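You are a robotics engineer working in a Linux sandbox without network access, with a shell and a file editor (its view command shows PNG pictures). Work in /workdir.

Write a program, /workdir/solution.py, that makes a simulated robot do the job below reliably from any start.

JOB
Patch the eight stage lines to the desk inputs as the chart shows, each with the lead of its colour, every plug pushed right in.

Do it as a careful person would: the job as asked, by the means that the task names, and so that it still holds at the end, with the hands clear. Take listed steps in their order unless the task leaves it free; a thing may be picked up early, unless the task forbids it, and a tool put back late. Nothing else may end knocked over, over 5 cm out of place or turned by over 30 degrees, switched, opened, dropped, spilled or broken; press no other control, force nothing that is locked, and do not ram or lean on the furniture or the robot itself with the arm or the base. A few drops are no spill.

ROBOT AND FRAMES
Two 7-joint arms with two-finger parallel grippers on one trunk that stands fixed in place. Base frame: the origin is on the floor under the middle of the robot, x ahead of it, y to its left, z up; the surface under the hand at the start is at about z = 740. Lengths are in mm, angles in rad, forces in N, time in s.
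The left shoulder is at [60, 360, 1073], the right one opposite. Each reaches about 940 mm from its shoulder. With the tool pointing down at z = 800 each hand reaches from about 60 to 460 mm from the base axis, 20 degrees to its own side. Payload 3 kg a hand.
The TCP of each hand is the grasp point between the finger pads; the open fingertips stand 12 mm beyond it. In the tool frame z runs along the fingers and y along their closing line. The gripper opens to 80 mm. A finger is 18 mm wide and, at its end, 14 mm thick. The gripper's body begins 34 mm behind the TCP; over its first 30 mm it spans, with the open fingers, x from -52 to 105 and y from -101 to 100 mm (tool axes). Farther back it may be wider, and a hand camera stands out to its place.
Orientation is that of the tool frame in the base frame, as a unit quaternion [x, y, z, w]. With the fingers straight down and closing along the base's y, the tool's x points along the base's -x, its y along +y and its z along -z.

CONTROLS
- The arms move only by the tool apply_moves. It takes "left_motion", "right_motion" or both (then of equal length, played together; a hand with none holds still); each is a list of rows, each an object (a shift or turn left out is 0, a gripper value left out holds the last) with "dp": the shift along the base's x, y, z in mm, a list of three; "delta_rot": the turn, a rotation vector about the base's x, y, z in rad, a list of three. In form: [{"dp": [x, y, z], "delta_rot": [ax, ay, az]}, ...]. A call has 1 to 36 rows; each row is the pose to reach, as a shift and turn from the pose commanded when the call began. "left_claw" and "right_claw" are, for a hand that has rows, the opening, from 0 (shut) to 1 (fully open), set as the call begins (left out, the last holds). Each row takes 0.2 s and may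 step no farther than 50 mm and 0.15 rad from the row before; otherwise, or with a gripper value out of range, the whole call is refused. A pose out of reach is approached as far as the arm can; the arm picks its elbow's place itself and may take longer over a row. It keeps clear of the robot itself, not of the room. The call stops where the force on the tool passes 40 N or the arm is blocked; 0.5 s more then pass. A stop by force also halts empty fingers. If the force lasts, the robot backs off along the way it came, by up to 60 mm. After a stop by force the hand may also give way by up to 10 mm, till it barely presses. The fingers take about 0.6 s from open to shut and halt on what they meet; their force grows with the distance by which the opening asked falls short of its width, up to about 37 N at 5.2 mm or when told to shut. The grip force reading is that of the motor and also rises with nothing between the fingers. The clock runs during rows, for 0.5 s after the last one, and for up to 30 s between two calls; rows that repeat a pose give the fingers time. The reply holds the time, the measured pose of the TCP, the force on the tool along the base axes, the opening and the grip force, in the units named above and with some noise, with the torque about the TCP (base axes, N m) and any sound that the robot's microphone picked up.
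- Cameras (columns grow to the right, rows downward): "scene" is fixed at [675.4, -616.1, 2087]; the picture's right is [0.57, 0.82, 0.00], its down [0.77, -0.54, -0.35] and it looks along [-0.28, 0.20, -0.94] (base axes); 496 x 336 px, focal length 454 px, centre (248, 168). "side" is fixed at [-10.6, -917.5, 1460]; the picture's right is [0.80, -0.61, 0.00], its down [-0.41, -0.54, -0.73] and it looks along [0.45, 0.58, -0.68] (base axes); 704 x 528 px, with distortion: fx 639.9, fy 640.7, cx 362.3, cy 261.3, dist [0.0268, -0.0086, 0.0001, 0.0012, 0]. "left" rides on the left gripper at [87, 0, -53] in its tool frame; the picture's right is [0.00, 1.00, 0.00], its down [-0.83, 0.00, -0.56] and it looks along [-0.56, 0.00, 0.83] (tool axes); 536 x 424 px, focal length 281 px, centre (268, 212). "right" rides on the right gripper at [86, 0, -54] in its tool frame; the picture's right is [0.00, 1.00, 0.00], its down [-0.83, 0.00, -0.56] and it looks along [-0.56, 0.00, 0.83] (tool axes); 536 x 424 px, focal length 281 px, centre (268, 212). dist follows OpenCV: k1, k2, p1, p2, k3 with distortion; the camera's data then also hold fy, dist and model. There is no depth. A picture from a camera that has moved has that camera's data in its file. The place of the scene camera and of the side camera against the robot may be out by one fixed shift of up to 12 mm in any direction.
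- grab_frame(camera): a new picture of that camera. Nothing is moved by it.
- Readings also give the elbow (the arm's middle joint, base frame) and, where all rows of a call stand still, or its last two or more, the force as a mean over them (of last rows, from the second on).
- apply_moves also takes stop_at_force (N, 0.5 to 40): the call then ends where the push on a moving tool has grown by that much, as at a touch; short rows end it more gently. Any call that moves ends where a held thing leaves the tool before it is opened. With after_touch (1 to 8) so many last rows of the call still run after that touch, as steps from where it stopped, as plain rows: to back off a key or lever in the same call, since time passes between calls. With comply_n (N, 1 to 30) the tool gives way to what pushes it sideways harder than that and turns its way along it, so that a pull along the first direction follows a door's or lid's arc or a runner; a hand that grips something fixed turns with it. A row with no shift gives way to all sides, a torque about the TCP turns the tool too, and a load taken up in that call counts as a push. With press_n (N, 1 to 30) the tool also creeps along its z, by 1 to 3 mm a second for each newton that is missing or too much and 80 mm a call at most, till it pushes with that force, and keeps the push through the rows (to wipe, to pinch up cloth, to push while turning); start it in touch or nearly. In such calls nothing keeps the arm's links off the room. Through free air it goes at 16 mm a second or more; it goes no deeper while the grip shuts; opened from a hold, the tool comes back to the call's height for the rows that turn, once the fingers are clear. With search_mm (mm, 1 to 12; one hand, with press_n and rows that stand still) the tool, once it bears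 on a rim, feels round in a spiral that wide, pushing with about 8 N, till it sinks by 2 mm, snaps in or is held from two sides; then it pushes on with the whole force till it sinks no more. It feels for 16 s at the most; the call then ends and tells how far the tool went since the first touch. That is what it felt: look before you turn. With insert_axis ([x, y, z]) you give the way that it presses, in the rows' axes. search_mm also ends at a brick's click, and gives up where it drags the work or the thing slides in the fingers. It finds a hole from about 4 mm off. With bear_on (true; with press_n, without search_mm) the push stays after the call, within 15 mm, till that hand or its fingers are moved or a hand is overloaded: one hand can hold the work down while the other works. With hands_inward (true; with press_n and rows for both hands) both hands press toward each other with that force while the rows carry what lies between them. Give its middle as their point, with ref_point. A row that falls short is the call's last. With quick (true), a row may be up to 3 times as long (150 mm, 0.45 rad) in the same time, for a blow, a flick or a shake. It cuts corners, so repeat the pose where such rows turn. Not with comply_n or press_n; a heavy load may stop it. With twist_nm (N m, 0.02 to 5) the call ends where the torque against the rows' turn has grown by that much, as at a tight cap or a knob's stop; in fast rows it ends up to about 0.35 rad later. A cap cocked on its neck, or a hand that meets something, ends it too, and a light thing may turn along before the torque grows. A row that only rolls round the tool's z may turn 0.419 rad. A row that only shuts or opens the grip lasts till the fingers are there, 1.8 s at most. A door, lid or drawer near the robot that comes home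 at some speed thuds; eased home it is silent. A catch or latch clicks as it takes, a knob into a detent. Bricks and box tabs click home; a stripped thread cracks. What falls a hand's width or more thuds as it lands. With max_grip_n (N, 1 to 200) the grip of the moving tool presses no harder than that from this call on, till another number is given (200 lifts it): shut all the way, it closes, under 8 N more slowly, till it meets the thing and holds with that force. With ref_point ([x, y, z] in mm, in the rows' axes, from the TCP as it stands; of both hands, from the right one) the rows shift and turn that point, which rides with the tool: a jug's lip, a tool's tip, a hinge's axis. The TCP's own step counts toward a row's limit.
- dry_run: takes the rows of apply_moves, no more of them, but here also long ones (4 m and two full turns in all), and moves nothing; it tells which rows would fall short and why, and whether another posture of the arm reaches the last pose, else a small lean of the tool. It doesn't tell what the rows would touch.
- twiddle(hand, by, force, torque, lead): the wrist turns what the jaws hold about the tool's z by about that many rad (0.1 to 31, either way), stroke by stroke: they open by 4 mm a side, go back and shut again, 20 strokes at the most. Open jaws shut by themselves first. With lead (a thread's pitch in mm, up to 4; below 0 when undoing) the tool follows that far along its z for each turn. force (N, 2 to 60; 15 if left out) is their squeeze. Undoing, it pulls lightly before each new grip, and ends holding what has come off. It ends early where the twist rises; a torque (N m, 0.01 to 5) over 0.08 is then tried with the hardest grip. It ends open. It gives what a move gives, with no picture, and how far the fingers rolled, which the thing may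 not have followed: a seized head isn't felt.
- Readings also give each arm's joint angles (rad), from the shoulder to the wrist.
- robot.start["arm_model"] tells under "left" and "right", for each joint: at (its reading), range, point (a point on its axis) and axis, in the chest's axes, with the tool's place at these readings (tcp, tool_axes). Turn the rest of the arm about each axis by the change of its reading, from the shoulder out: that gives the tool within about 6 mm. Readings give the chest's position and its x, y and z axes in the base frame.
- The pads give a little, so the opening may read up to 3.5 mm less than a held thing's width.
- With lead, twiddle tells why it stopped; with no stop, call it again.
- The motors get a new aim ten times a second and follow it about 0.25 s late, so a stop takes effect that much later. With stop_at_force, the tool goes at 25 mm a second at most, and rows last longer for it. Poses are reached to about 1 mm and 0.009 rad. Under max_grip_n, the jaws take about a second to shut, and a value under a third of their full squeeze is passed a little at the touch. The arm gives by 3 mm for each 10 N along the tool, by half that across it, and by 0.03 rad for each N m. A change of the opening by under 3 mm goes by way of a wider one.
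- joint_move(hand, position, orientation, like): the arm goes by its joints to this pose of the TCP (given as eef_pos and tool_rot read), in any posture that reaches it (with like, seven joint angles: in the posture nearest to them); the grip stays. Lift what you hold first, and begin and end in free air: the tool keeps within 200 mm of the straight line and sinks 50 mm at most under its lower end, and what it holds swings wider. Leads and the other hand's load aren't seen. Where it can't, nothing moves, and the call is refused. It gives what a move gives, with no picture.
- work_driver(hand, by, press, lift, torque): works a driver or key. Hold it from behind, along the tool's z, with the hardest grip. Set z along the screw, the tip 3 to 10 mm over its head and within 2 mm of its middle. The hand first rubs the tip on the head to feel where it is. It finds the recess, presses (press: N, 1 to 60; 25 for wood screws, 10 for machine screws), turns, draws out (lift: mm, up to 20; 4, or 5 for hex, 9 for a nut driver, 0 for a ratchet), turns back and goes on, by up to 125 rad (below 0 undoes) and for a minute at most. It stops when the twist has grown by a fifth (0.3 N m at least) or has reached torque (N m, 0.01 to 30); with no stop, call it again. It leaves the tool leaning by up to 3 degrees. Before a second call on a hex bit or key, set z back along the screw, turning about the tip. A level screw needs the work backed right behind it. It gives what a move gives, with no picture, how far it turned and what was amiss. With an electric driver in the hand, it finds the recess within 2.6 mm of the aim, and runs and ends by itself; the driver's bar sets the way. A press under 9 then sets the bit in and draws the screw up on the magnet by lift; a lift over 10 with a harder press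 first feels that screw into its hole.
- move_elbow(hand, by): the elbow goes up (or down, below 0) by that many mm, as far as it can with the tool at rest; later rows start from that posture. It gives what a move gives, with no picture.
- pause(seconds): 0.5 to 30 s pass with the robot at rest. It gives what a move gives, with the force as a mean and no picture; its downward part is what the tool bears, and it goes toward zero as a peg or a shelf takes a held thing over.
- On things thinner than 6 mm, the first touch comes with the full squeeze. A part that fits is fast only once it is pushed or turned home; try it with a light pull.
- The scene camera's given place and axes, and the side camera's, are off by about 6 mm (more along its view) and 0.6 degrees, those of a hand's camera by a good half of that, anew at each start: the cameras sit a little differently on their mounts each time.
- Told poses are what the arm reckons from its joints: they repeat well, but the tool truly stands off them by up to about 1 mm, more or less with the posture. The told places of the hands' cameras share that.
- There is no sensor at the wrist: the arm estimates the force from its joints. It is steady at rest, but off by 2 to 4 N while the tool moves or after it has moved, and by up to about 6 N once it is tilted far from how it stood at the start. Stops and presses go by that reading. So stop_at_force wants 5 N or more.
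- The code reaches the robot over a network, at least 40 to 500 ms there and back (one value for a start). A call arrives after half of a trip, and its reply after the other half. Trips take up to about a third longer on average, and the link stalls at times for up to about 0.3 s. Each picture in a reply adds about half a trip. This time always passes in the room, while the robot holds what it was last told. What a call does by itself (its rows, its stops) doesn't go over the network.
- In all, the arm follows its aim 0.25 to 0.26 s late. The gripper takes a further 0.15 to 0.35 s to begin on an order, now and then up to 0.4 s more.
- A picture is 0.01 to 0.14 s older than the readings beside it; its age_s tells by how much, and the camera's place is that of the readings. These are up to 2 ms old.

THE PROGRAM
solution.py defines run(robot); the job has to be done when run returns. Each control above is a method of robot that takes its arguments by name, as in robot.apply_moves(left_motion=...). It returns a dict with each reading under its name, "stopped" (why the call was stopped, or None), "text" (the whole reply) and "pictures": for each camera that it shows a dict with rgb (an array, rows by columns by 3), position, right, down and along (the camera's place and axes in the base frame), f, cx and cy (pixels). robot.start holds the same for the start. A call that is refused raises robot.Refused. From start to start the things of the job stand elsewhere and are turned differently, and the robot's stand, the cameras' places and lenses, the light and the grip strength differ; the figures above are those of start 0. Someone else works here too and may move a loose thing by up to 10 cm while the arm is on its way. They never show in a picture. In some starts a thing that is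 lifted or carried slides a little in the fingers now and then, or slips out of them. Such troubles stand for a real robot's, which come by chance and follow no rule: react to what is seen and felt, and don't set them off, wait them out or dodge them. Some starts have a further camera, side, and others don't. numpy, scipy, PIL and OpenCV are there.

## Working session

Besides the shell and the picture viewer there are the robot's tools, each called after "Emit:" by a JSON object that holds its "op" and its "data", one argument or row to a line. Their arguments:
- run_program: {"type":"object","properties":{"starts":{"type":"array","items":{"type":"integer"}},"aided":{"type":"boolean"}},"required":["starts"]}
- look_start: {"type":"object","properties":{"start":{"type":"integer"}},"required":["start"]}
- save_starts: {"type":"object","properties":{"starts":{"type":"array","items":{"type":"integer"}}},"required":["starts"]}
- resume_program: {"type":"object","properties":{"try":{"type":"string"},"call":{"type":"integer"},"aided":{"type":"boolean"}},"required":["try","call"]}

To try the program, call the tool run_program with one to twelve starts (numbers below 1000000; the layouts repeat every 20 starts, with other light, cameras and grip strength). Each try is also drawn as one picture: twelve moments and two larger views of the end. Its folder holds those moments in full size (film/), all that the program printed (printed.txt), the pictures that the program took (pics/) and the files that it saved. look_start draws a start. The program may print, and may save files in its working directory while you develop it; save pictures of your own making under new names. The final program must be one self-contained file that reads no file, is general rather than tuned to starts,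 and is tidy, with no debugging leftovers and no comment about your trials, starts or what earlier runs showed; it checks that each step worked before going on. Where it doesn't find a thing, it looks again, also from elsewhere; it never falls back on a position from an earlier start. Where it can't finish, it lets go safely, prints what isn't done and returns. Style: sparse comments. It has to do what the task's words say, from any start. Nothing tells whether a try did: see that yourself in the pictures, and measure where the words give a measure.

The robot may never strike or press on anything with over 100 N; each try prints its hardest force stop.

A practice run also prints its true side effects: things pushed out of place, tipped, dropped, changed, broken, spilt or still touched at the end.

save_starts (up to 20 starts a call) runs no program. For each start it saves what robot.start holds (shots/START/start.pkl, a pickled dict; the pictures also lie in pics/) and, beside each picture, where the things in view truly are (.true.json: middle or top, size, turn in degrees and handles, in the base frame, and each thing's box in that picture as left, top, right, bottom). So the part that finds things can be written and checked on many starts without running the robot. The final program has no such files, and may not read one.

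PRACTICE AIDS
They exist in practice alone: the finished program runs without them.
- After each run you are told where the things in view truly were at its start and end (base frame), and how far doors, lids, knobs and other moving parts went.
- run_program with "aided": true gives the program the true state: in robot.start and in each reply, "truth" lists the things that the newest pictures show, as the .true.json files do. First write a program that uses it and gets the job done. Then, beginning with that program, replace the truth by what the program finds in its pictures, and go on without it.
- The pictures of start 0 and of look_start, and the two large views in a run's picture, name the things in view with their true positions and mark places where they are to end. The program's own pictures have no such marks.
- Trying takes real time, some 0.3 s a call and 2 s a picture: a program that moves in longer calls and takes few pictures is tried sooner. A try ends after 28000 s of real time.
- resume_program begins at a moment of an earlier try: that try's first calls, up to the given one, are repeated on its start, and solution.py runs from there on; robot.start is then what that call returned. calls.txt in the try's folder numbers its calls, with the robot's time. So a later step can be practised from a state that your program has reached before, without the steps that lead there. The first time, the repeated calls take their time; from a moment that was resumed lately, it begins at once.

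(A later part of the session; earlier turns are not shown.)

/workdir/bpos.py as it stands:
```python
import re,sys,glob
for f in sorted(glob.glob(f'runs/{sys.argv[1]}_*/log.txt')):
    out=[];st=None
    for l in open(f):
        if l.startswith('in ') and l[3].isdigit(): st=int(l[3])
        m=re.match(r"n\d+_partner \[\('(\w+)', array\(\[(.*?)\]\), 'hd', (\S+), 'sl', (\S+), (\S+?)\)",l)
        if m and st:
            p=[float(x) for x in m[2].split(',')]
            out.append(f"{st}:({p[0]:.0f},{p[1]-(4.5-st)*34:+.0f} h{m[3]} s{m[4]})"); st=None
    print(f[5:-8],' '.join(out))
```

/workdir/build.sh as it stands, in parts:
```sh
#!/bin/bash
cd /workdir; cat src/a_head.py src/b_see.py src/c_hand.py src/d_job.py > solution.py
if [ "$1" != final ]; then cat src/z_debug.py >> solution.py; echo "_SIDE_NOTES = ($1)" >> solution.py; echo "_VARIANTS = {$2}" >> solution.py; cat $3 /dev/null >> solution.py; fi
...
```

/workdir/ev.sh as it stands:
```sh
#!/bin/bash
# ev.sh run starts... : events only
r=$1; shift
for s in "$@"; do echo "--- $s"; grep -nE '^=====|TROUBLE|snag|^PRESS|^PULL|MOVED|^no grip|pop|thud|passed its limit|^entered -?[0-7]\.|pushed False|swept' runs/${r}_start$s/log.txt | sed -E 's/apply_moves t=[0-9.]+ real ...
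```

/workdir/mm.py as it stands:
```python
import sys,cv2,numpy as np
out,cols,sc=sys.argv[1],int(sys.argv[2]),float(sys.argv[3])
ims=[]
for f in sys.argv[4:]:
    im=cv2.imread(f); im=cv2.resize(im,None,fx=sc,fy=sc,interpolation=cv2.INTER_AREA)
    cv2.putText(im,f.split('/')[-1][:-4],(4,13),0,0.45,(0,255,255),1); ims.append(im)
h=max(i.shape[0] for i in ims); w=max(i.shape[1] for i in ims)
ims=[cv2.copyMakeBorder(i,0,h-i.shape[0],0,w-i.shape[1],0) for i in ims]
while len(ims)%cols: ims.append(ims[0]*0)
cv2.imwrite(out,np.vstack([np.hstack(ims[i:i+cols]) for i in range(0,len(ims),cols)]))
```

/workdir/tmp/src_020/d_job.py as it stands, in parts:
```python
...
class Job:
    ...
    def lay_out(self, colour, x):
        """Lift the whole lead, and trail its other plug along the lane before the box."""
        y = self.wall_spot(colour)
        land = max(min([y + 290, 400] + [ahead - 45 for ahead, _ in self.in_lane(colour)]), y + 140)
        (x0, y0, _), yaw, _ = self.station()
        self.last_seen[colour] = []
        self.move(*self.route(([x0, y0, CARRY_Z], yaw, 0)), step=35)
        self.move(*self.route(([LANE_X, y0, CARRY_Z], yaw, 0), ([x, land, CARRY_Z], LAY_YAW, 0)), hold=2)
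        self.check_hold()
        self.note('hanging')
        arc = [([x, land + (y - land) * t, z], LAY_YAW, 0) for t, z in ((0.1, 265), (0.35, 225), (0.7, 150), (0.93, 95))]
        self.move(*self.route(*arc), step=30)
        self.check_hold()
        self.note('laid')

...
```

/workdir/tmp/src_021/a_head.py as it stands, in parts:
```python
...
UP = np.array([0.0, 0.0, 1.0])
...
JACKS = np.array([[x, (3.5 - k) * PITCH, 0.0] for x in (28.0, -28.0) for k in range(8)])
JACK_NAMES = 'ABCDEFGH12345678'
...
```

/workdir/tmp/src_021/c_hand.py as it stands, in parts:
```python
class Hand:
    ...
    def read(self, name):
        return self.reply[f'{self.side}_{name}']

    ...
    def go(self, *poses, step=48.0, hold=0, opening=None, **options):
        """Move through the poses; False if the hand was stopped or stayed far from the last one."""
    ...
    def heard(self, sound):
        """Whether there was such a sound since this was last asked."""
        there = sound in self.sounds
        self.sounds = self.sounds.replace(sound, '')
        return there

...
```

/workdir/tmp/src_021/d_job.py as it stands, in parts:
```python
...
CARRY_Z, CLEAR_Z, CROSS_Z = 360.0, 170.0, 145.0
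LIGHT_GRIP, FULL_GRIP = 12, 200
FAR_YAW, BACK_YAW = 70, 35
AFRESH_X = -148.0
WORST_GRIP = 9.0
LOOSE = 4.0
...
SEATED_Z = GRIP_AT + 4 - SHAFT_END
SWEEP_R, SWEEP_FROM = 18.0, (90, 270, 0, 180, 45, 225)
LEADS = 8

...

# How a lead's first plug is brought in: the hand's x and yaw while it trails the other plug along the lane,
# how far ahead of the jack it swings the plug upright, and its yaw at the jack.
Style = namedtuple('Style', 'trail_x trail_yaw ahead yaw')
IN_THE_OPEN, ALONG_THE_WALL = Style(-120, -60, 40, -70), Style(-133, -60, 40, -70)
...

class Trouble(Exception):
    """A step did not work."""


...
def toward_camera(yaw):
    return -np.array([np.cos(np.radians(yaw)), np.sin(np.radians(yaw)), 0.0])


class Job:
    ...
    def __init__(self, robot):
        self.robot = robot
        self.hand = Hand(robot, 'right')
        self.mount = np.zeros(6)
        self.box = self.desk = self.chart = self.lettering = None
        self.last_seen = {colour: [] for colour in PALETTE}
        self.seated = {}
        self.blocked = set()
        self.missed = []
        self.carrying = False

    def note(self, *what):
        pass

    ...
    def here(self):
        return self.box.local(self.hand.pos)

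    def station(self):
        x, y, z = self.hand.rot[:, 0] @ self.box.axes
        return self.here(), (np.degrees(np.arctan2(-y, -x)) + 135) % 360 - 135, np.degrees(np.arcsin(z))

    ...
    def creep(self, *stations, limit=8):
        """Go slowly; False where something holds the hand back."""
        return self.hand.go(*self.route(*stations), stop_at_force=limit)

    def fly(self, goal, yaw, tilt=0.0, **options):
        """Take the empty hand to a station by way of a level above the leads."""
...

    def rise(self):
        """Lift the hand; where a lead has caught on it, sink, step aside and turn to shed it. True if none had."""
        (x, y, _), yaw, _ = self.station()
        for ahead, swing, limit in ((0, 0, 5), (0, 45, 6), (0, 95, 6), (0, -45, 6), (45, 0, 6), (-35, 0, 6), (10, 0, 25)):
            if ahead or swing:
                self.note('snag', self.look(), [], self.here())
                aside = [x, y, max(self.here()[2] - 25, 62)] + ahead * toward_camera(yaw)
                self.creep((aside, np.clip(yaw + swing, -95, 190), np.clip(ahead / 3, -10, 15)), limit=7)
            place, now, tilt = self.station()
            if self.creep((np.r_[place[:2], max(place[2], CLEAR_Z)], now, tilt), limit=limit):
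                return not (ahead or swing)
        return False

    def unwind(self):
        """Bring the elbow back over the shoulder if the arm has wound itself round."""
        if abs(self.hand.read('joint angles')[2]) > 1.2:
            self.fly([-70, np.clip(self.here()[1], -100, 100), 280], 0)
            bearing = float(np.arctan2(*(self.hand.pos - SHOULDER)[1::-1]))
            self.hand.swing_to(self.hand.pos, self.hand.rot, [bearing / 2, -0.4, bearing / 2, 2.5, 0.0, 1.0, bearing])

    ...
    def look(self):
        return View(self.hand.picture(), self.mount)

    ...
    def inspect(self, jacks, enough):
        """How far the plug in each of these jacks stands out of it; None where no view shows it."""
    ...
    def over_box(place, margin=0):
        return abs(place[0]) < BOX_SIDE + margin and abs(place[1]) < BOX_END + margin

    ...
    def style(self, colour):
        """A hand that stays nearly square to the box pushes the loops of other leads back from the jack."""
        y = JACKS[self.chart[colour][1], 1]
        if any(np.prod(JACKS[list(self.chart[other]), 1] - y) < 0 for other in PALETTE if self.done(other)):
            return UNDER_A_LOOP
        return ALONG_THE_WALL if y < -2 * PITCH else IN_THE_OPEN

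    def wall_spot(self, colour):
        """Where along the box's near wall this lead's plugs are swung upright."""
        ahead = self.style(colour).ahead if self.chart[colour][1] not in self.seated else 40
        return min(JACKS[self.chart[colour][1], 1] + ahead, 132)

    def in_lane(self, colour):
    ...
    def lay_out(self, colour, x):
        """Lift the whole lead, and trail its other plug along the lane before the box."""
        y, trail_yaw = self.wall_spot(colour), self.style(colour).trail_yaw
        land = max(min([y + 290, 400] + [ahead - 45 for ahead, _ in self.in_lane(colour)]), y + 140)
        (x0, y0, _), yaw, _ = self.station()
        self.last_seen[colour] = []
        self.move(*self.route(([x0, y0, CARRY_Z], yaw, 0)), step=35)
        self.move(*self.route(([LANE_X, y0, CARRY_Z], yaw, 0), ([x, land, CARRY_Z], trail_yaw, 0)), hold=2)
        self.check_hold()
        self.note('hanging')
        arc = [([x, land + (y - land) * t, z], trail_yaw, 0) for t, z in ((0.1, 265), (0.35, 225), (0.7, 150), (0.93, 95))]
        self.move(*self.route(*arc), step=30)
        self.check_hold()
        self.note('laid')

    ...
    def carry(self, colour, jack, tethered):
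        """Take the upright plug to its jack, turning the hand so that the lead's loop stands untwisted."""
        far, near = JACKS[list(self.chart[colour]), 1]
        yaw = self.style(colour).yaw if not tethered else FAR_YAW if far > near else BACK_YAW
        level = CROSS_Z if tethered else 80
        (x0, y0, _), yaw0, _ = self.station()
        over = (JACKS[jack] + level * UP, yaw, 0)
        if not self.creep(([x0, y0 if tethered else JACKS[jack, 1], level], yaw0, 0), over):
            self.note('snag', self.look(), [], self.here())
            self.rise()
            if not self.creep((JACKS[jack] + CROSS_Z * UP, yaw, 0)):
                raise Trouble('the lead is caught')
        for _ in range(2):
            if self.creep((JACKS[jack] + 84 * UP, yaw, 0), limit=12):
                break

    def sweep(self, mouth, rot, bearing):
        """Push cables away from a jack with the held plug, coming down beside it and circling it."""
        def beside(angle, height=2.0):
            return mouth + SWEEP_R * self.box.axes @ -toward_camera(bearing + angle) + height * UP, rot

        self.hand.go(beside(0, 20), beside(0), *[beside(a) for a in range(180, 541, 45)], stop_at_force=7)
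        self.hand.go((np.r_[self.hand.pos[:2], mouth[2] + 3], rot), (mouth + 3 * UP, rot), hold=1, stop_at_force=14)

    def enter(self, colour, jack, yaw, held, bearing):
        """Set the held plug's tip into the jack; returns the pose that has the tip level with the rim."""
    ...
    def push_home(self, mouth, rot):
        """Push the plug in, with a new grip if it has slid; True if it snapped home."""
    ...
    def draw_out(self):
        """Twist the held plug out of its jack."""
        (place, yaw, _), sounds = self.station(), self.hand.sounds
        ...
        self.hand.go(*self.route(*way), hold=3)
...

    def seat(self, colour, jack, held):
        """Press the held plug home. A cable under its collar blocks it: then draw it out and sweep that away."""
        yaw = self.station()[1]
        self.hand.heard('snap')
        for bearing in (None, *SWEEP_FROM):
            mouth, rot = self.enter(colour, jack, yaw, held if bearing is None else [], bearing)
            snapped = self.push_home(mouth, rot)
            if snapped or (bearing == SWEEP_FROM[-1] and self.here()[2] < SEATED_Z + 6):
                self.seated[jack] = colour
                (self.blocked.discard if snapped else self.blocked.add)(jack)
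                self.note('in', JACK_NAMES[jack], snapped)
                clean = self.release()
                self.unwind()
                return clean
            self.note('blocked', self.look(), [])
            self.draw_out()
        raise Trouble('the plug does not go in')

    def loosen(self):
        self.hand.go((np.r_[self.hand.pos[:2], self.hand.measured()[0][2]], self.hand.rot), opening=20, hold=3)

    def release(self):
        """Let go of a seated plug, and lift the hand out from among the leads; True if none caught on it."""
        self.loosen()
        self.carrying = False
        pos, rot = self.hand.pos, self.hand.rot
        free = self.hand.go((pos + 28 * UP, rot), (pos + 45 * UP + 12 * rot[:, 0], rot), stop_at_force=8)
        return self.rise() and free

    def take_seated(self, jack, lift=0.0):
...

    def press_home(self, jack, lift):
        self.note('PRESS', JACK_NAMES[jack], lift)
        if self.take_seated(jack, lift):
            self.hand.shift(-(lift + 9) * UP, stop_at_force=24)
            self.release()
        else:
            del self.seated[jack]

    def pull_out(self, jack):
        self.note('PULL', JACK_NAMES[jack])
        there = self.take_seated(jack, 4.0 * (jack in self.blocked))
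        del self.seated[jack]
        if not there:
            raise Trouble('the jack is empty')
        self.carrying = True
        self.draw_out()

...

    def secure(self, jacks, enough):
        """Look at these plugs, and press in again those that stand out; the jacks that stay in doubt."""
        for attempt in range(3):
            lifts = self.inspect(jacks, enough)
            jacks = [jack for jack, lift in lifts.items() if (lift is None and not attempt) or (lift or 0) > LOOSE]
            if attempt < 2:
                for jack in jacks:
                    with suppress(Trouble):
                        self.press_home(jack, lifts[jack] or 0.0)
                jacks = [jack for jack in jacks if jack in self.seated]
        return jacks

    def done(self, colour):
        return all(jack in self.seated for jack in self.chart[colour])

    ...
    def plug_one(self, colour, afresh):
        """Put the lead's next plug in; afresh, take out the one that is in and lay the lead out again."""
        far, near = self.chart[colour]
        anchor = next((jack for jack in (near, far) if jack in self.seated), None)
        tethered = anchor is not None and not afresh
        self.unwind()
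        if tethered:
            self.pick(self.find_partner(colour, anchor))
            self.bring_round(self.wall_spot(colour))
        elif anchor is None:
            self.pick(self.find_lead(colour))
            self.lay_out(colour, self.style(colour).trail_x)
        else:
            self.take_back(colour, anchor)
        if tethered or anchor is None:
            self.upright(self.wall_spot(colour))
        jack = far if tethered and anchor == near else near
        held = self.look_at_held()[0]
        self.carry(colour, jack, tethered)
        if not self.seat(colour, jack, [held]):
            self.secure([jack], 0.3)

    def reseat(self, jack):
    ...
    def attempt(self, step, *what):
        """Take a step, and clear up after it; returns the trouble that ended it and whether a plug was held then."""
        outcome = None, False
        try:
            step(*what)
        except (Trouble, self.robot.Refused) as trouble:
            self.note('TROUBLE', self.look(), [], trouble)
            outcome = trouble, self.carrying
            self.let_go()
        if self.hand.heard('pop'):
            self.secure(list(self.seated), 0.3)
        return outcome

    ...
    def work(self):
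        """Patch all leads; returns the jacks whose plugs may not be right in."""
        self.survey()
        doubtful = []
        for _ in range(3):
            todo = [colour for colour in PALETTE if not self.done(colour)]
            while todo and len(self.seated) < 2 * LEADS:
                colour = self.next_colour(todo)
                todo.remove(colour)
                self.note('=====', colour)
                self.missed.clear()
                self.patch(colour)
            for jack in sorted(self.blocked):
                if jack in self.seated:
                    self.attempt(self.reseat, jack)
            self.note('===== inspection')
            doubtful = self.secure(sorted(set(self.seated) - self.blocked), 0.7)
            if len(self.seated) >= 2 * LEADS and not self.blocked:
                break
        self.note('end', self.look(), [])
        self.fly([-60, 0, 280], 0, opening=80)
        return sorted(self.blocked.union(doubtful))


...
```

View /workdir/tmp/o.png

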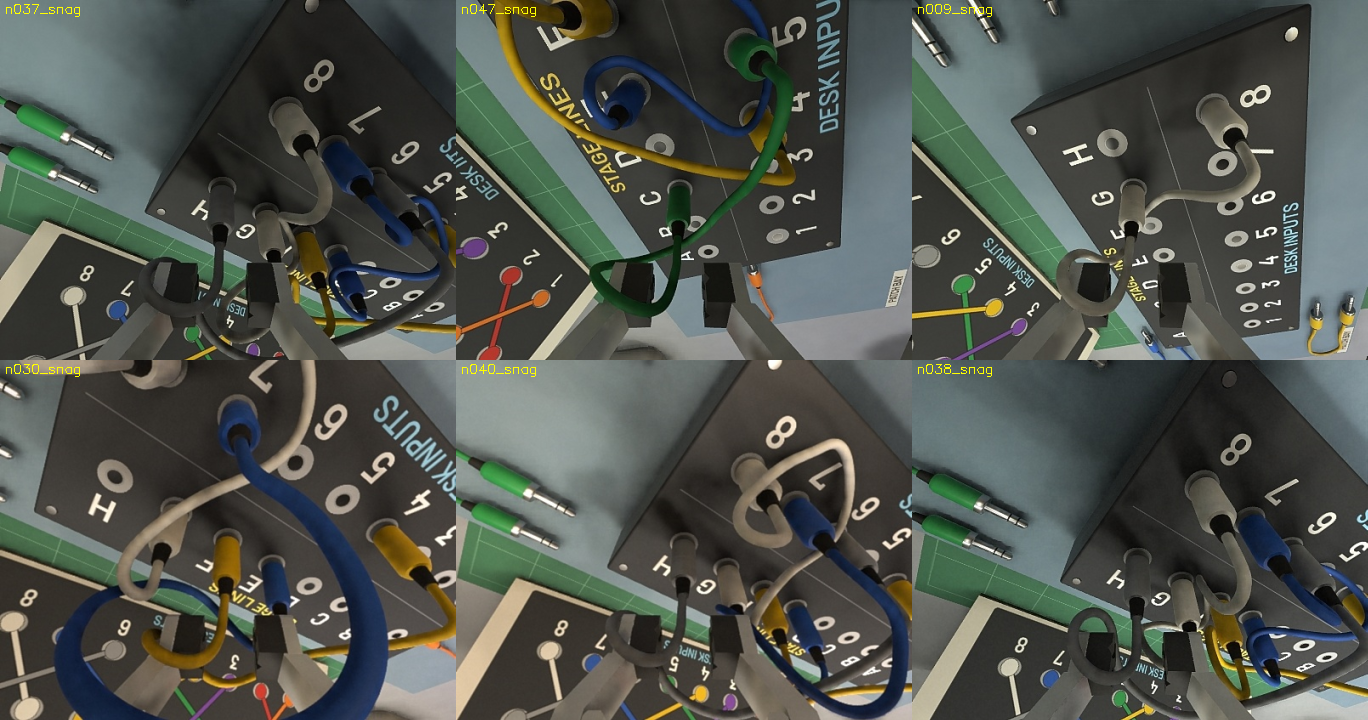

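```bash
cd /workdir && cat > tmp/edit4.py <<'E'
p='src/d_job.py'; s=open(p).read()
def rep(a,b,n=1):
    global s
    assert s.count(a)==n,(a,s.count(a))
    s=s.replace(a,b)
def cut(a,b,new):
    global s
    i=s.index(a); j=s.index(b,i)
    s=s[:i]+new+s[j:]
rep("FAR_YAW, BACK_YAW = 70, 35\n","TRAIL_YAW, FAR_YAW, BACK_YAW = -60, 110, 90\n")
rep("WORST_GRIP = 9.0","WORST_GRIP = 10.5")
rep("SWEEP_R, SWEEP_FROM = 18.0, (90, 270, 0, 180, 45, 225)\n","""SWEEP_R = 18.0
# For a plug that a cable blocks: how far to turn the hand, and from which side to sweep.
RETRIES = ((50, None), (0, 90), (-50, 270), (75, 0), (0, 180), (-100, 45), (50, 225))
""")
cut("# How a lead's first plug is brought in","\n\nclass Trouble","""# How a lead's first plug is brought in: the x along which the other one is trailed, and the yaw at the jack.
Style = namedtuple('Style', 'trail_x yaw')
IN_THE_OPEN, ALONG_THE_WALL, UNDER_A_LOOP = Style(-120, -70), Style(-128, -70), Style(-100, -22)
""")
rep("""        ahead = self.style(colour).ahead if self.chart[colour][1] not in self.seated else 40
        return min(JACKS[self.chart[colour][1], 1] + ahead, 132)
""","""        return min(JACKS[self.chart[colour][1], 1] + 40, 136)
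""")
rep("        y, trail_yaw = self.wall_spot(colour), self.style(colour).trail_yaw\n","        y = self.wall_spot(colour)\n")
rep("trail_yaw","TRAIL_YAW",2)
rep("        self.blocked = set()\n","        self.blocked, self.tugged = set(), set()\n")
cut("    def rise(self):","    def unwind(self):",'''    def rise(self):
        """Lift the hand; where a lead has caught on it, sink, and turn or tip the hand back to shed it."""
        (x, y, _), yaw, tilt = self.station()
        turns, tips = [(0, 45, 0), (0, 95, 0)], [(50, 0, 40)]
        ways = (tips + turns if self.carrying else turns + tips) + [(0, -45, 0), (85, 30, 45), (85, -40, 45), (-35, 0, -10)]
        for ahead, swing, tip in ways:
            place, now, tilt = self.station()
            if self.creep((np.r_[place[:2], max(place[2], CLEAR_Z)], now, tilt), limit=5):
                return
            self.note('snag', self.look(), [], self.here(), self.hand.read('force'))
            self.tugged.update(jack for jack in self.seated if abs(JACKS[jack, 1] - y) < 55)
            aside = [x, y, 0] + ahead * toward_camera(yaw + swing)
            floor = 62 if self.over_box(aside, 25) else 35
            aside[2] = max(self.here()[2] - 25 - tip, floor)
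            self.creep((aside, np.clip(yaw + swing, -95, 200), tip), limit=7)
        self.creep(([x, y, 80], yaw, 0), ([x, y, CLEAR_Z], yaw, 0), limit=25)

''')
cut("    def seat(self, colour, jack, held):","    def loosen(self):",'''    def seat(self, colour, jack, held):
        """Press the held plug home. A cable under its collar blocks it: then draw it out, turn and sweep."""
        first_yaw = self.station()[1]
        share = 1.0 if colour in self.seated.values() else 0.3
        self.hand.heard('snap')
        for count, (swing, bearing) in enumerate(((0, None), *RETRIES)):
            yaw = np.clip(first_yaw + share * swing, -90, 180)
            if count:
                self.note('blocked', self.look(), [])
                self.draw_out()
                self.creep((JACKS[jack] + 125 * UP, self.station()[1], 0), (JACKS[jack] + CROSS_Z * UP, yaw, 0))
                self.lower_to(jack, yaw)
            snapped = self.push_home(*self.enter(colour, jack, yaw, [] if count else held, bearing))
            if snapped:
                break
        if not snapped and self.here()[2] > SEATED_Z + 6:
            self.draw_out()
            raise Trouble('the plug does not go in')
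        self.seated[jack] = colour
        (self.blocked.discard if snapped else self.blocked.add)(jack)
        self.note('in', JACK_NAMES[jack], snapped)
        self.release()
        self.unwind()

''')
rep("""        for _ in range(2):
            if self.creep((JACKS[jack] + 84 * UP, yaw, 0), limit=12):
                break
""","""        self.lower_to(jack, yaw)

    def lower_to(self, jack, yaw):
        for _ in range(2):
            if self.creep((JACKS[jack] + 84 * UP, yaw, 0), limit=12):
                break
""")
rep("""and lift the hand out from among the leads; True if none caught on it.\"\"\"""","""and lift the hand out from among the leads.\"\"\"""")
rep("""        free = self.hand.go((pos + 28 * UP, rot), (pos + 45 * UP + 12 * rot[:, 0], rot), stop_at_force=8)
        return self.rise() and free
""","""        self.hand.go((pos + 28 * UP, rot), (pos + 45 * UP + 12 * rot[:, 0], rot), stop_at_force=6)
        self.rise()
""")
cut("    def press_home(self, jack, lift):","    def pull_out(self, jack):",'''    def press_home(self, jack):
        """Press on a plug from above with the shut fingers; where they meet nothing, the jack is empty."""
        self.fly(JACKS[jack] + 100 * UP, 90, opening=0)
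        if self.creep((JACKS[jack] + 40 * UP, 90, 0), limit=20):
            del self.seated[jack]
        self.note('PRESS', self.look(), [], JACK_NAMES[jack], self.here(), self.hand.read('force'))
        self.tugged.discard(jack)
        self.rise()

''')
cut("    def secure(self, jacks, enough):","    def done(self, colour):",'''    def secure(self, enough):
        """Press in again the plugs that were tugged at or seem to stand out; returns the jacks that stay in doubt."""
        jacks = sorted(set(self.seated) - self.blocked)
        for attempt in range(3):
            lifts = self.inspect([jack for jack in jacks if jack not in self.tugged], enough)
            limit = LOOSE if attempt else LOOSE / 2
            out = {jack for jack, lift in lifts.items() if (lift is None and not attempt) or (lift or 0) > limit}
            jacks = sorted((out | self.tugged) & set(self.seated) - self.blocked)
            if attempt == 2:
                return sorted(out)
            for jack in jacks:
                with suppress(Trouble):
                    self.press_home(jack)
            jacks = [jack for jack in jacks if jack in self.seated]

''')
rep("""        if not self.seat(colour, jack, [held]):
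            self.secure([jack], 0.3)
""","""        self.seat(colour, jack, [held])
""")
rep("            self.secure(list(self.seated), 0.3)\n","            self.secure(0.3)\n")
rep("doubtful = self.secure(sorted(set(self.seated) - self.blocked), 0.7)","doubtful = self.secure(0.7)")
open(p,'w').write(s)
E
python3 tmp/edit4.py && ./build.sh "" "" && python3 mock.py 006_start0 009_start0 016_start0 2>&1 | tail -5; grep -cE 'PRESS' tmp/mock/log.txt; grep -E 'TROUBLE' tmp/mock/log.txt | cut -c1-100 | head; sed -n '/def inspect/,/return lifts/p' src/d_job.py
```

```text
Not done: the plug in jack 7 may not be right in.
Not done: the red, orange, yellow, green, purple, grey lead.
real 46
2
    def inspect(self, jacks, enough):
        """How far the plug in each of these jacks stands out of it; None where no view shows it."""
        views, lifts = [], {}
        for jack in jacks:
            for yaw in (0, -45, 45, 90, -85, 140, None):
                evidence, lift = standing_out(views, self.box.world(JACKS[jack]), self.seated[jack])
                if evidence > enough * (2 if lift > LOOSE else 1) or yaw is None:
                    break
                self.fly(JACKS[jack] + 85 * toward_camera(yaw) + CLEAR_Z * UP, yaw, 5, opening=80)
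                views.append(self.look())
                self.box_in(views[-1])
                self.note('inspect', views[-1], [])
            lifts[jack] = lift if evidence else None
            self.note('    stands', JACK_NAMES[jack], round(evidence, 2), lift)
        return lifts
```

```bash
cd /workdir && cat > tmp/edit5.py <<'E'
p='src/d_job.py'; s=open(p).read()
def rep(a,b,n=1):
    global s
    assert s.count(a)==n,(a,s.count(a))
    s=s.replace(a,b)
def cut(a,b,new):
    global s
    i=s.index(a); j=s.index(b,i)
    s=s[:i]+new+s[j:]
cut("    def secure(self, enough):","    def done(self, colour):",'''    def secure(self, enough):
        """Press in again the plugs that were tugged at or seem to stand out; returns the jacks that stay in doubt."""
        jacks = set(self.seated)
        for presses_left in (3, 2, 1, 0):
            jacks = (jacks | self.tugged) & (set(self.seated) - self.blocked)
            tugged = jacks & self.tugged if presses_left else set()
            lifts = self.inspect(sorted(jacks - tugged), enough)
            if presses_left == 3:
                jacks = tugged | {jack for jack, lift in lifts.items() if lift is None or lift > LOOSE / 2}
            else:
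                jacks = tugged | {jack for jack, lift in lifts.items() if (lift or 0) > LOOSE}
            for jack in sorted(jacks) if presses_left else ():
                with suppress(Trouble):
                    self.press_home(jack)
        return jacks

''')
rep("JACKS[jack] + 40 * UP, 90, 0), limit=20","JACKS[jack] + 35 * UP, 90, 0), limit=20")
rep("""                self.fly(JACKS[jack] + 85 * toward_camera(yaw) + CLEAR_Z * UP, yaw, 5, opening=80)
""","""                with suppress(Trouble):
                    self.fly(JACKS[jack] + 85 * toward_camera(yaw) + CLEAR_Z * UP, yaw, 5, opening=80)
""")
rep("        doubtful = []\n","")
open(p,'w').write(s)
E
python3 tmp/edit5.py && ./build.sh "" "" && python3 mock.py 006_start0 009_start0 016_start0 2>&1 | tail -3; ./build.sh "" "54: dict(FAR_YAW=135,BACK_YAW=120), 57: dict(FAR_YAW=90,BACK_YAW=70)" && tail -1 solution.py && cp -r src tmp/src_022
```

```text
Not done: the plug in jack 7 may not be right in.
Not done: the red, orange, yellow, green, purple, grey lead.
real 49
_VARIANTS = {54: dict(FAR_YAW=135,BACK_YAW=120), 57: dict(FAR_YAW=90,BACK_YAW=70)}
```

Emit:
{"op": "run_program", "data": {
  "starts": [52,54,55,57]
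}}

```text
start 52: the program ran to its end; ended at 2272 s after 921 calls; force stops 1, the hardest at 40 N; side effects: none; picture: runs/022_start52/film.png
truly, at the start (base frame, mm): red patch lead middle [323.0, -488.0, 752.0]; red plug middle [304.0, -391.0, 756.0], turned 0.0 degrees; red plug middle [342.0, -391.0, 756.0], turned -180.0 degrees; orange patch lead middle [478.0, 148.0, 752.0]; orange plug middle [460.0, 51.0, 756.0], turned -179.0 degrees; orange plug middle [498.0, 51.0, 756.0], turned -1.0 degrees; green patch lead middle [558.0, -487.0, 752.0]; green plug middle [538.0, -391.0, 756.0], turned -2.0 degrees; green plug middle [576.0, -391.0, 756.0], turned -1.0 degrees; purple patch lead middle [402.0, -488.0, 752.0]; purple plug middle [382.0, -391.0, 756.0], turned -180.0 degrees; purple plug middle [420.0, -391.0, 756.0], turned 0.0 degrees; blue patch lead middle [557.0, 148.0, 752.0]; blue plug middle [538.0, 51.0, 756.0], turned 0.0 degrees; blue plug middle [576.0, 51.0, 756.0], turned -180.0 degrees; yellow patch lead middle [322.0, 148.0, 752.0]
truly, at the end (base frame, mm): red patch lead middle [485.0, -100.0, 851.0]; red plug middle [489.0, -51.0, 803.0], turned -26.0 degrees; red plug middle [433.0, -85.0, 803.0], turned 128.0 degrees; orange patch lead middle [476.0, -100.0, 852.0]; orange plug middle [433.0, -51.0, 803.0], turned -54.0 degrees; orange plug middle [489.0, -85.0, 803.0], turned 134.0 degrees; green patch lead middle [485.0, -130.0, 837.0]; green plug middle [433.0, -187.0, 803.0], turned 140.0 degrees; green plug middle [489.0, -119.0, 803.0], turned -29.0 degrees; purple patch lead middle [450.0, -166.0, 836.0]; purple plug middle [488.0, -153.0, 803.0], turned -46.0 degrees; purple plug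 middle [433.0, -119.0, 803.0], turned 96.0 degrees; blue patch lead middle [490.0, -242.0, 840.0]; blue plug middle [433.0, -255.0, 803.0], turned -55.0 degrees; blue plug middle [489.0, -187.0, 803.0], turned 155.0 degrees; yellow patch lead middle [485.0, -172.0, 832.0]
Not done: the grey lead.
real 3931

start 54: the program ran to its end; ended at 1360 s after 522 calls; force stops 0; side effects: none; picture: runs/022_start54/film.png
truly, at the start (base frame, mm): red patch lead middle [323.0, -488.0, 752.0]; red plug middle [304.0, -391.0, 756.0], turned 0.0 degrees; red plug middle [342.0, -391.0, 756.0], turned -180.0 degrees; orange patch lead middle [478.0, 148.0, 752.0]; orange plug middle [460.0, 51.0, 756.0], turned -179.0 degrees; orange plug middle [498.0, 51.0, 756.0], turned -1.0 degrees; green patch lead middle [558.0, -487.0, 752.0]; green plug middle [538.0, -391.0, 756.0], turned -2.0 degrees; green plug middle [576.0, -391.0, 756.0], turned -1.0 degrees; purple patch lead middle [402.0, -488.0, 752.0]; purple plug middle [382.0, -391.0, 756.0], turned -180.0 degrees; purple plug middle [420.0, -391.0, 756.0], turned 0.0 degrees; blue patch lead middle [557.0, 148.0, 752.0]; blue plug middle [538.0, 51.0, 756.0], turned 0.0 degrees; blue plug middle [576.0, 51.0, 756.0], turned -180.0 degrees; yellow patch lead middle [322.0, 148.0, 752.0]
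truly, at the end (base frame, mm): red patch lead middle [476.0, -86.0, 847.0]; red plug middle [489.0, -51.0, 803.0], turned -1.0 degrees; red plug middle [433.0, -85.0, 803.0], turned 96.0 degrees; orange patch lead middle [489.0, -80.0, 852.0]; orange plug middle [433.0, -51.0, 803.0], turned -54.0 degrees; orange plug middle [489.0, -85.0, 803.0], turned 164.0 degrees; green patch lead middle [469.0, -132.0, 841.0]; green plug middle [433.0, -187.0, 803.0], turned 142.0 degrees; green plug middle [489.0, -119.0, 803.0], turned -2.0 degrees; purple patch lead middle [471.0, -160.0, 836.0]; purple plug middle [489.0, -153.0, 803.0], turned -16.0 degrees; purple plug middle [433.0, -119.0, 803.0], turned 96.0 degrees; blue patch lead middle [499.0, -233.0, 831.0]; blue plug middle [432.0, -255.0, 803.0], turned -54.0 degrees; blue plug middle [488.0, -187.0, 803.0], turned 178.0 degrees; yellow patch lead middle [463.0, -203.0, 831.0]
All eight leads are patched.
real 2936

start 55: the program ran to its end; ended at 3249 s after 1261 calls; force stops 1, the hardest at 40 N; side effects: none; picture: runs/022_start55/film.png
truly, at the start (base frame, mm): red patch lead middle [323.0, -538.0, 752.0]; red plug middle [304.0, -441.0, 756.0], turned 0.0 degrees; red plug middle [342.0, -441.0, 756.0], turned -180.0 degrees; orange patch lead middle [478.0, 98.0, 752.0]; orange plug middle [460.0, 1.0, 756.0], turned -179.0 degrees; orange plug middle [498.0, 1.0, 756.0], turned -1.0 degrees; green patch lead middle [558.0, -537.0, 752.0]; green plug middle [538.0, -441.0, 756.0], turned -2.0 degrees; green plug middle [576.0, -441.0, 756.0], turned -1.0 degrees; purple patch lead middle [402.0, -538.0, 752.0]; purple plug middle [382.0, -441.0, 756.0], turned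 -180.0 degrees; purple plug middle [420.0, -441.0, 756.0], turned 0.0 degrees; blue patch lead middle [557.0, 98.0, 752.0]; blue plug middle [538.0, 1.0, 756.0], turned 0.0 degrees; blue plug middle [576.0, 1.0, 756.0], turned -180.0 degrees; yellow patch lead middle [322.0, 98.0, 752.0]
truly, at the end (base frame, mm): red patch lead middle [483.0, -145.0, 844.0]; red plug middle [488.0, -101.0, 803.0], turned 154.0 degrees; red plug middle [432.0, -136.0, 803.0], turned 126.0 degrees; orange patch lead middle [444.0, -149.0, 842.0]; orange plug middle [432.0, -102.0, 803.0], turned -84.0 degrees; orange plug middle [488.0, -135.0, 803.0], turned 135.0 degrees; green patch lead middle [451.0, -219.0, 857.0]; green plug middle [488.0, -169.0, 803.0], turned 88.0 degrees; green plug middle [433.0, -237.0, 803.0], turned -143.0 degrees; purple patch lead middle [463.0, -219.0, 852.0]; purple plug middle [489.0, -203.0, 803.0], turned -47.0 degrees; purple plug middle [433.0, -170.0, 803.0], turned 126.0 degrees; blue patch lead middle [500.0, -300.0, 822.0]; blue plug middle [434.0, -306.0, 803.0], turned -54.0 degrees; blue plug middle [489.0, -237.0, 803.0], turned 150.0 degrees; yellow patch lead middle [392.0, -196.0, 809.0]
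Not done: the yellow lead.
real 6374

start 57: the program ran to its end; ended at 1659 s after 616 calls; force stops 0; side effects: none; picture: runs/022_start57/film.png
truly, at the start (base frame, mm): red patch lead middle [421.0, -568.0, 752.0]; red plug middle [402.0, -471.0, 756.0], turned -1.0 degrees; red plug middle [440.0, -471.0, 756.0], turned 180.0 degrees; orange patch lead middle [580.0, 67.0, 752.0]; orange plug middle [561.0, -29.0, 756.0], turned -180.0 degrees; orange plug middle [599.0, -30.0, 756.0], turned -1.0 degrees; green patch lead middle [655.0, -569.0, 752.0]; green plug middle [636.0, -472.0, 756.0], turned -2.0 degrees; green plug middle [674.0, -472.0, 756.0], turned -1.0 degrees; purple patch lead middle [500.0, -568.0, 752.0]; purple plug middle [480.0, -471.0, 756.0], turned 180.0 degrees; purple plug middle [518.0, -471.0, 756.0], turned 0.0 degrees; blue patch lead middle [659.0, 66.0, 752.0]; blue plug middle [639.0, -30.0, 756.0], turned 0.0 degrees; blue plug middle [677.0, -30.0, 756.0], turned 180.0 degrees; yellow patch lead middle [424.0, 68.0, 752.0]
truly, at the end (base frame, mm): red patch lead middle [542.0, -130.0, 838.0]; red plug middle [588.0, -132.0, 803.0], turned -47.0 degrees; red plug middle [532.0, -165.0, 803.0], turned 95.0 degrees; orange patch lead middle [549.0, -178.0, 843.0]; orange plug middle [533.0, -132.0, 803.0], turned -85.0 degrees; orange plug middle [588.0, -166.0, 803.0], turned 114.0 degrees; green patch lead middle [566.0, -212.0, 822.0]; green plug middle [532.0, -267.0, 803.0], turned 141.0 degrees; green plug middle [588.0, -200.0, 803.0], turned -27.0 degrees; purple patch lead middle [567.0, -251.0, 851.0]; purple plug middle [588.0, -234.0, 803.0], turned -67.0 degrees; purple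 plug middle [532.0, -199.0, 803.0], turned 125.0 degrees; blue patch lead middle [576.0, -325.0, 826.0]; blue plug middle [531.0, -336.0, 803.0], turned -55.0 degrees; blue plug middle [588.0, -268.0, 803.0], turned -16.0 degrees; yellow patch lead middle [586.0, -273.0, 828.0]
All eight leads are patched.
real 3583
```

```bash
cd /workdir && python3 bpos.py 022; W=70 ./ev.sh 022 52 54 55 57 | sed -E 's/Grip\(cost=np.float64\(([0-9]+\.[0-9])[^|]*/\1 /g; s/n[0-9]+_(TROUBLE|snag|swept) \[\]/\1/g; s/the plug //g' | cut -c1-1500; grep -c PRESS runs/022_*/log.txt
```

```text
022_start52 8:(-156,+94 h179 s4) 7:(-119,+149 h103 s2) 4:(-120,+159 h122 s21) 5:(-121,+168 h112 s6) 3:(-180,+122 h122 s22) 2:(-131,+125 h108 s1) 1:(-181,+115 h122 s22)
022_start54 8:(-122,+151 h123 s23) 7:(-117,+135 h102 s1) 4:(-184,+44 h-157 s20) 6:(-139,+173 h116 s5) 5:(-122,+167 h114 s6) 3:(-121,+156 h113 s2) 2:(-119,+172 h113 s3) 1:(-132,+151 h109 s5)
022_start55 8:(-122,+159 h118 s21) 7:(-121,+143 h103 s1) 4:(-130,+154 h121 s19) 6:(-135,+156 h112 s5) 5:(-86,-15 h145 s46) 3:(-128,+147 h110 s2) 2:(-111,+177 h137 s6) 1:(-180,+98 h130 s22)
022_start57 8:(-133,+153 h124 s4) 7:(-111,+156 h135 s4) 4:(-132,+158 h121 s19) 6:(-131,+170 h108 s5) 5:(-128,+171 h115 s6) 3:(-129,+127 h106 s2) 2:(-128,+158 h112 s2) 1:(-129,+155 h117 s2)
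--- 52

11:===== white | 75:entered -1.4 | 81:entered 0.6 | 87:entered -1.7 | 95:snag [ 29.6 -89.5 70.2] [0.1, 0.6, -2.9] | 
98:===== blue | 
170:===== yellow | 234:entered 1.6 | 242:pushed False [ 1. 0.2 21.1] [-2.6, -1.8, -3.3] | 251:entered 1.5 | 257:entered -1.3 | 263:entered 1.1 | 
271:===== grey | 283:TROUBLE is not where it was seen | 297:TROUBLE no plug between the fingers | 309:TROUBLE is not where it was seen | 323:TROUBLE is not where it was seen | 334:TROUBLE is not where it was seen | 346:TROUBLE is not where it was seen | 360:TROUBLE is not where it was seen | 363:snag [ 9.6 267.6 113.6] [0.5, 0.3, -1.4] | 379:TROUBLE is not where it was seen | 
382:===== green | 453:snag [32.1 40.1 98.6] [1.1, -0.2, -3.2] | 
456:===== purple | 520:entered 1.1 | 526:entered -1.1 | 
539:===== red | 586: #468 rows=1 p=[-129.7 203.7 -35.6] F=[0.3, -0.4, 2.3] w=18.0 stop | 589:TROUBLE the lead is caught | 
625:===== orange | 
696:===== inspection | 
827:===== grey | 836:TROUBLE is not where it was seen | 857:TROUBLE the hand met something above | 871:TROUBLE the hand met something above | 885:TROUBLE the hand met something above | 899:TROUBLE the hand met something above | 902:snag [ 36. -239.9 159.7] [0.6, -0.5, 0.4] | 916:TROUBLE is not where it was seen | 927:TROUBLE is not where it was seen | 941:TROUBLE is not where it was seen | 
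944:===== inspection | 
1016:===== grey | 1028:TROUBLE is not where it was seen | 1042:TROUBLE the hand met something above | 1056:TROUBLE the hand met something above | 1070:TROUBLE the hand met something above | 1084:TROUBLE the hand met something above | 1098:TROUBLE is not where it was seen | 1118:TROUBLE is not where it was seen | 1133:TROUBLE is not where it was seen | 
1136:===== inspection | 
--- 54

11:===== white | 82:snag [ 27.8 -84.9 72.2] [-1.7, -0.7, -2.2] | 
85:===== blue | 149:entered 4.1 | 
162:===== yellow | 226:entered -1.0 | 239:snag [ 29.2 -52.3 68.3] [-3.5, -2.0, -1.6] | 
242:===== grey | 311:snag [ 32.4 -127. 87.9] [-3.4, -0.1, -2.8] | 
314:===== green | 
385:===== purple | 
456:===== red | 520:entered 4.5 | 
533:===== orange | 
604:===== inspection | 
--- 55

11:===== white | 82:snag [ 26.1 -84.8 65.3] [-1.8, -1.1, -1.1] | 
85:===== blue | 156:snag [ 30.1 -27.8 139. ] [-2.4, 0.4, 1.1] | 
159:===== yellow | 188:entered 0.2 | 194:entered 1.2 | 200:entered -1.2 | 236:entered 0.5 | 242:entered 1.0 | 248:entered 0.3 | 251:pushed False [-0.9 -0.2 21.6] [-0.1, -3.2, -4.1] | 260:entered 2.5 | 266:entered 0.1 | 272:entered 0.1 | 279:entered 6.0 | 282:TROUBLE does not find its jack | 300:TROUBLE no plug between the fingers | 315:TROUBLE no plug between the fingers | 318:PULL 4 | 324: #259 rows=16 p=[-28.1 17.4 81.6] F=[-3.7, -0.1, 0.6] w=1.6 heard: | 325:TROUBLE no plug between the fingers | 340:TROUBLE no plug between the fingers | 351:no grip 15.6 | 354:TROUBLE lies where the hand cannot grip it | 379:TROUBLE the lead is not in sight | 
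382:===== grey | 453:snag [ 26. -117.8 59.3] [-3.6, 1.7, -4.9] | 456:snag [ 26.7 -117.1 66.1] [-2.6, 2.6, -3.5] | 
461:===== green | 482:TROUBLE the arm did not get there | 516:entered -0.2 | 522:entered -0.0 | 525:TROUBLE does not stand right in the fingers | 539:TROUBLE is not where it was seen | 555:TROUBLE no plug between the fingers | 568:TROUBLE the hand met something above | 600:entered -0.5 | 606:entered -1.2 | 612:entered -0.0 | 620:snag [-30.4 -4.3 84.3] [-2.9, -2.5, -4.2] | 623:snag [-30. -3.9 80.6] [-1.1, -2.5, -2.9] | 636:no grip 15.7 | 639:TROUBLE lies where the hand cannot grip it | 642:PULL 5 | 648: #518 rows=16 p=[-27.8 -16.9 81.8] F=[-0.2, -1.9, -1.7] w=12.8 hea | 661:entered 0.5 | 667:entered 0.2 | 673:entered -0.7 | 
681:===== purple | 710:entered -0.1 | 716:entered 0.2 | 722:entered 1.2 | 766:snag [26.1 9.7 72.9] [-3.0, 2.0, -2.8] | 769:snag [24.3 9.6 68.1] [-3.5, 1.7, -4.3] | 772:snag [21. 9.4 65.9] [-4.7, 1.0, -5.3] | 775:snag [20.9 6.4 63.6] [-3.6, 1.4, -3.5] | 
778:===== red | 807:entered 2.1 | 813:entered -1.2 | 819:entered 0.7 | 
861:===== orange | 
932:===== inspection | 
1060:===== yellow | 1069:no grip 30.2 | 1072:TROUBLE lies where the hand cannot grip it | 1083:no grip 31.0 | 1086:TROUBLE lies where the hand cannot grip it | 1111:TROUBLE the lead is not in sight | 1136:TROUBLE the lead is not in sight | 1161:TROUBLE the lead is not in sight | 1186:TROUBLE the lead is not in sight | 1211:TROUBLE the lead is not in sight | 1222:no grip 35.6 | 1225:TROUBLE lies where the hand cannot grip it | 
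1228:===== green | 
1263:===== inspection | 
1374:===== yellow | 1389:TROUBLE no plug between the fingers | 1400:no grip 13.1 | 1403:TROUBLE lies where the hand cannot grip it | 1428:TROUBLE the lead is not in sight | 1453:TROUBLE the lead is not in sight | 1478:TROUBLE the lead is not in sight | 1503:TROUBLE the lead is not in sight | 1528:TROUBLE the lead is not in sight | 1553:TROUBLE the lead is not in sight | 
1556:===== inspection | 1634: #1228 rows=2 p=[-25.3 -85.3 57.5] F=[-2.4, -0.1, 6.1] w=0.0 stop | 
--- 57

11:===== white | 65:TROUBLE the arm did not get there | 
101:===== blue | 130:entered 0.8 | 136:entered -0.7 | 142:entered 1.5 | 
185:===== yellow | 214:entered 2.3 | 220:entered 1.5 | 226:entered -0.8 | 269:snag [ 26.7 -50.9 63.3] [-0.8, 0.5, -1.9] | 
272:===== grey | 
343:===== green | 410:pushed False [ 0.6 -2.4 28. ] [-2.4, -0.7, 27.0] | 430:snag [26.3 49.8 54.1] [-0.9, 2.1, -2.8] | 
433:===== purple | 462:entered 0.1 | 468:entered -0.5 | 
517:===== red | 546:entered 1.9 | 552:entered -1.8 | 558:entered 1.6 | 
598:===== orange | 
669:===== inspection | 
runs/022_start52/log.txt:7
runs/022_start54/log.txt:6
runs/022_start55/log.txt:15
runs/022_start57/log.txt:7
```

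```bash
cd /workdir && sed -n '271,381p;827,900p' runs/022_start52/log.txt | grep -E '^n[0-9]+_(lead|pick|TROUBLE)|^grip' | sed -E 's/array//g; s/  */ /g; s/\[ /[/g' | cut -c1-190; d=runs/022_start52; f=$(sed -n '271,381p' $d/log.txt | grep -oE '^n[0-9]+_(lead|pick)' | head -9 | sed "s|^|$d/|; s|$|.jpg|"); python3 mm.py tmp/o.png 3 0.85 $f
```

```text
n033_lead []
n034_lead [('grey', ([23., 264., -40.]), 'hd', -61, 'sl', 4, 0.49)]
n036_pick []
n037_TROUBLE [] the plug is not where it was seen
n038_lead [('grey', ([-166., 336., -41.]), 'hd', -88, 'sl', -3, 0.48)]
n040_pick [('grey', ([-169., 342., -39.]), 'hd', -91, 'sl', 8, 0.45)]
grip 0.0 [-169. 348. -33.3] [-91.5 7.6 0. 0. 0. 42. ] 0
n041_TROUBLE [] no plug between the fingers
n042_lead [('grey', ([2., 207., -41.]), 'hd', 90, 'sl', -6, 0.47)]
n044_pick []
n045_TROUBLE [] the plug is not where it was seen
n046_lead []
n047_lead [('grey', ([24., 265., -41.]), 'hd', -64, 'sl', 0, 0.48), ('grey', ([20., 222., -40.]), 'hd', 126, 'sl', 3, 0.43)]
n049_pick []
n050_TROUBLE [] the plug is not where it was seen
n051_lead [('grey', ([-165., 335., -41.]), 'hd', -87, 'sl', -3, 0.45)]
n053_pick []
n054_TROUBLE [] the plug is not where it was seen
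n055_lead [('grey', ([1., 208., -41.]), 'hd', 91, 'sl', -6, 0.48)]
n057_pick []
n058_TROUBLE [] the plug is not where it was seen
n059_lead []
n060_lead [('grey', ([9., 261., -40.]), 'hd', -116, 'sl', 4, 0.47), ('grey', ([20., 224., -40.]), 'hd', 124, 'sl', 3, 0.43)]
n062_pick []
n063_TROUBLE [] the plug is not where it was seen
n065_lead []
n066_lead [('grey', ([9., 261., -40.]), 'hd', -115, 'sl', 5, 0.47), ('grey', ([20., 223., -40.]), 'hd', 124, 'sl', 5, 0.42)]
n068_pick []
n069_TROUBLE [] the plug is not where it was seen
n144_lead [('grey', ([-165., 336., -41.]), 'hd', -87, 'sl', -3, 0.46)]
n146_pick []
n147_TROUBLE [] the plug is not where it was seen
n148_lead []
n149_lead []
n150_lead [('grey', ([1., -236., -41.]), 'hd', 90, 'sl', 0, 0.55)]
n152_pick [('grey', ([0., -234., -41.]), 'hd', 90, 'sl', -1, 0.5)]
grip 0.0 [0. -240.5 -35.5] [89.5 -1. 0. 0. 1.2 42. ] 0
n153_TROUBLE [] the hand met something above the plug
n154_lead [('grey', ([-0., -235., -41.]), 'hd', 90, 'sl', -1, 0.52)]
n156_pick [('grey', ([0., -234., -41.]), 'hd', 90, 'sl', -1, 0.51)]
grip 0.0 [-0. -240.6 -35.6] [89.6 -0.7 0. 0. 1.2 42. ] 0
n157_TROUBLE [] the hand met something above the plug
n158_lead [('grey', ([38., -234., -40.]), 'hd', 89, 'sl', 6, 0.51)]
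n160_pick [('grey', ([38., -234., -41.]), 'hd', 89, 'sl', 0, 0.5)]
grip 0.0 [38.2 -240.7 -35.6] [89.2 0.3 0. 0. 1.2 42. ] 0
n161_TROUBLE [] the hand met something above the plug
n162_lead [('grey', ([38., -234., -40.]), 'hd', 89, 'sl', 5, 0.53)]
n164_pick [('grey', ([38., -234., -41.]), 'hd', 89, 'sl', 0, 0.49)]
grip 0.0 [38.1 -240.5 -35.7] [88.9 -0.3 0. 0. 1.3 42. ] 0
n165_TROUBLE [] the hand met something above the plug
```

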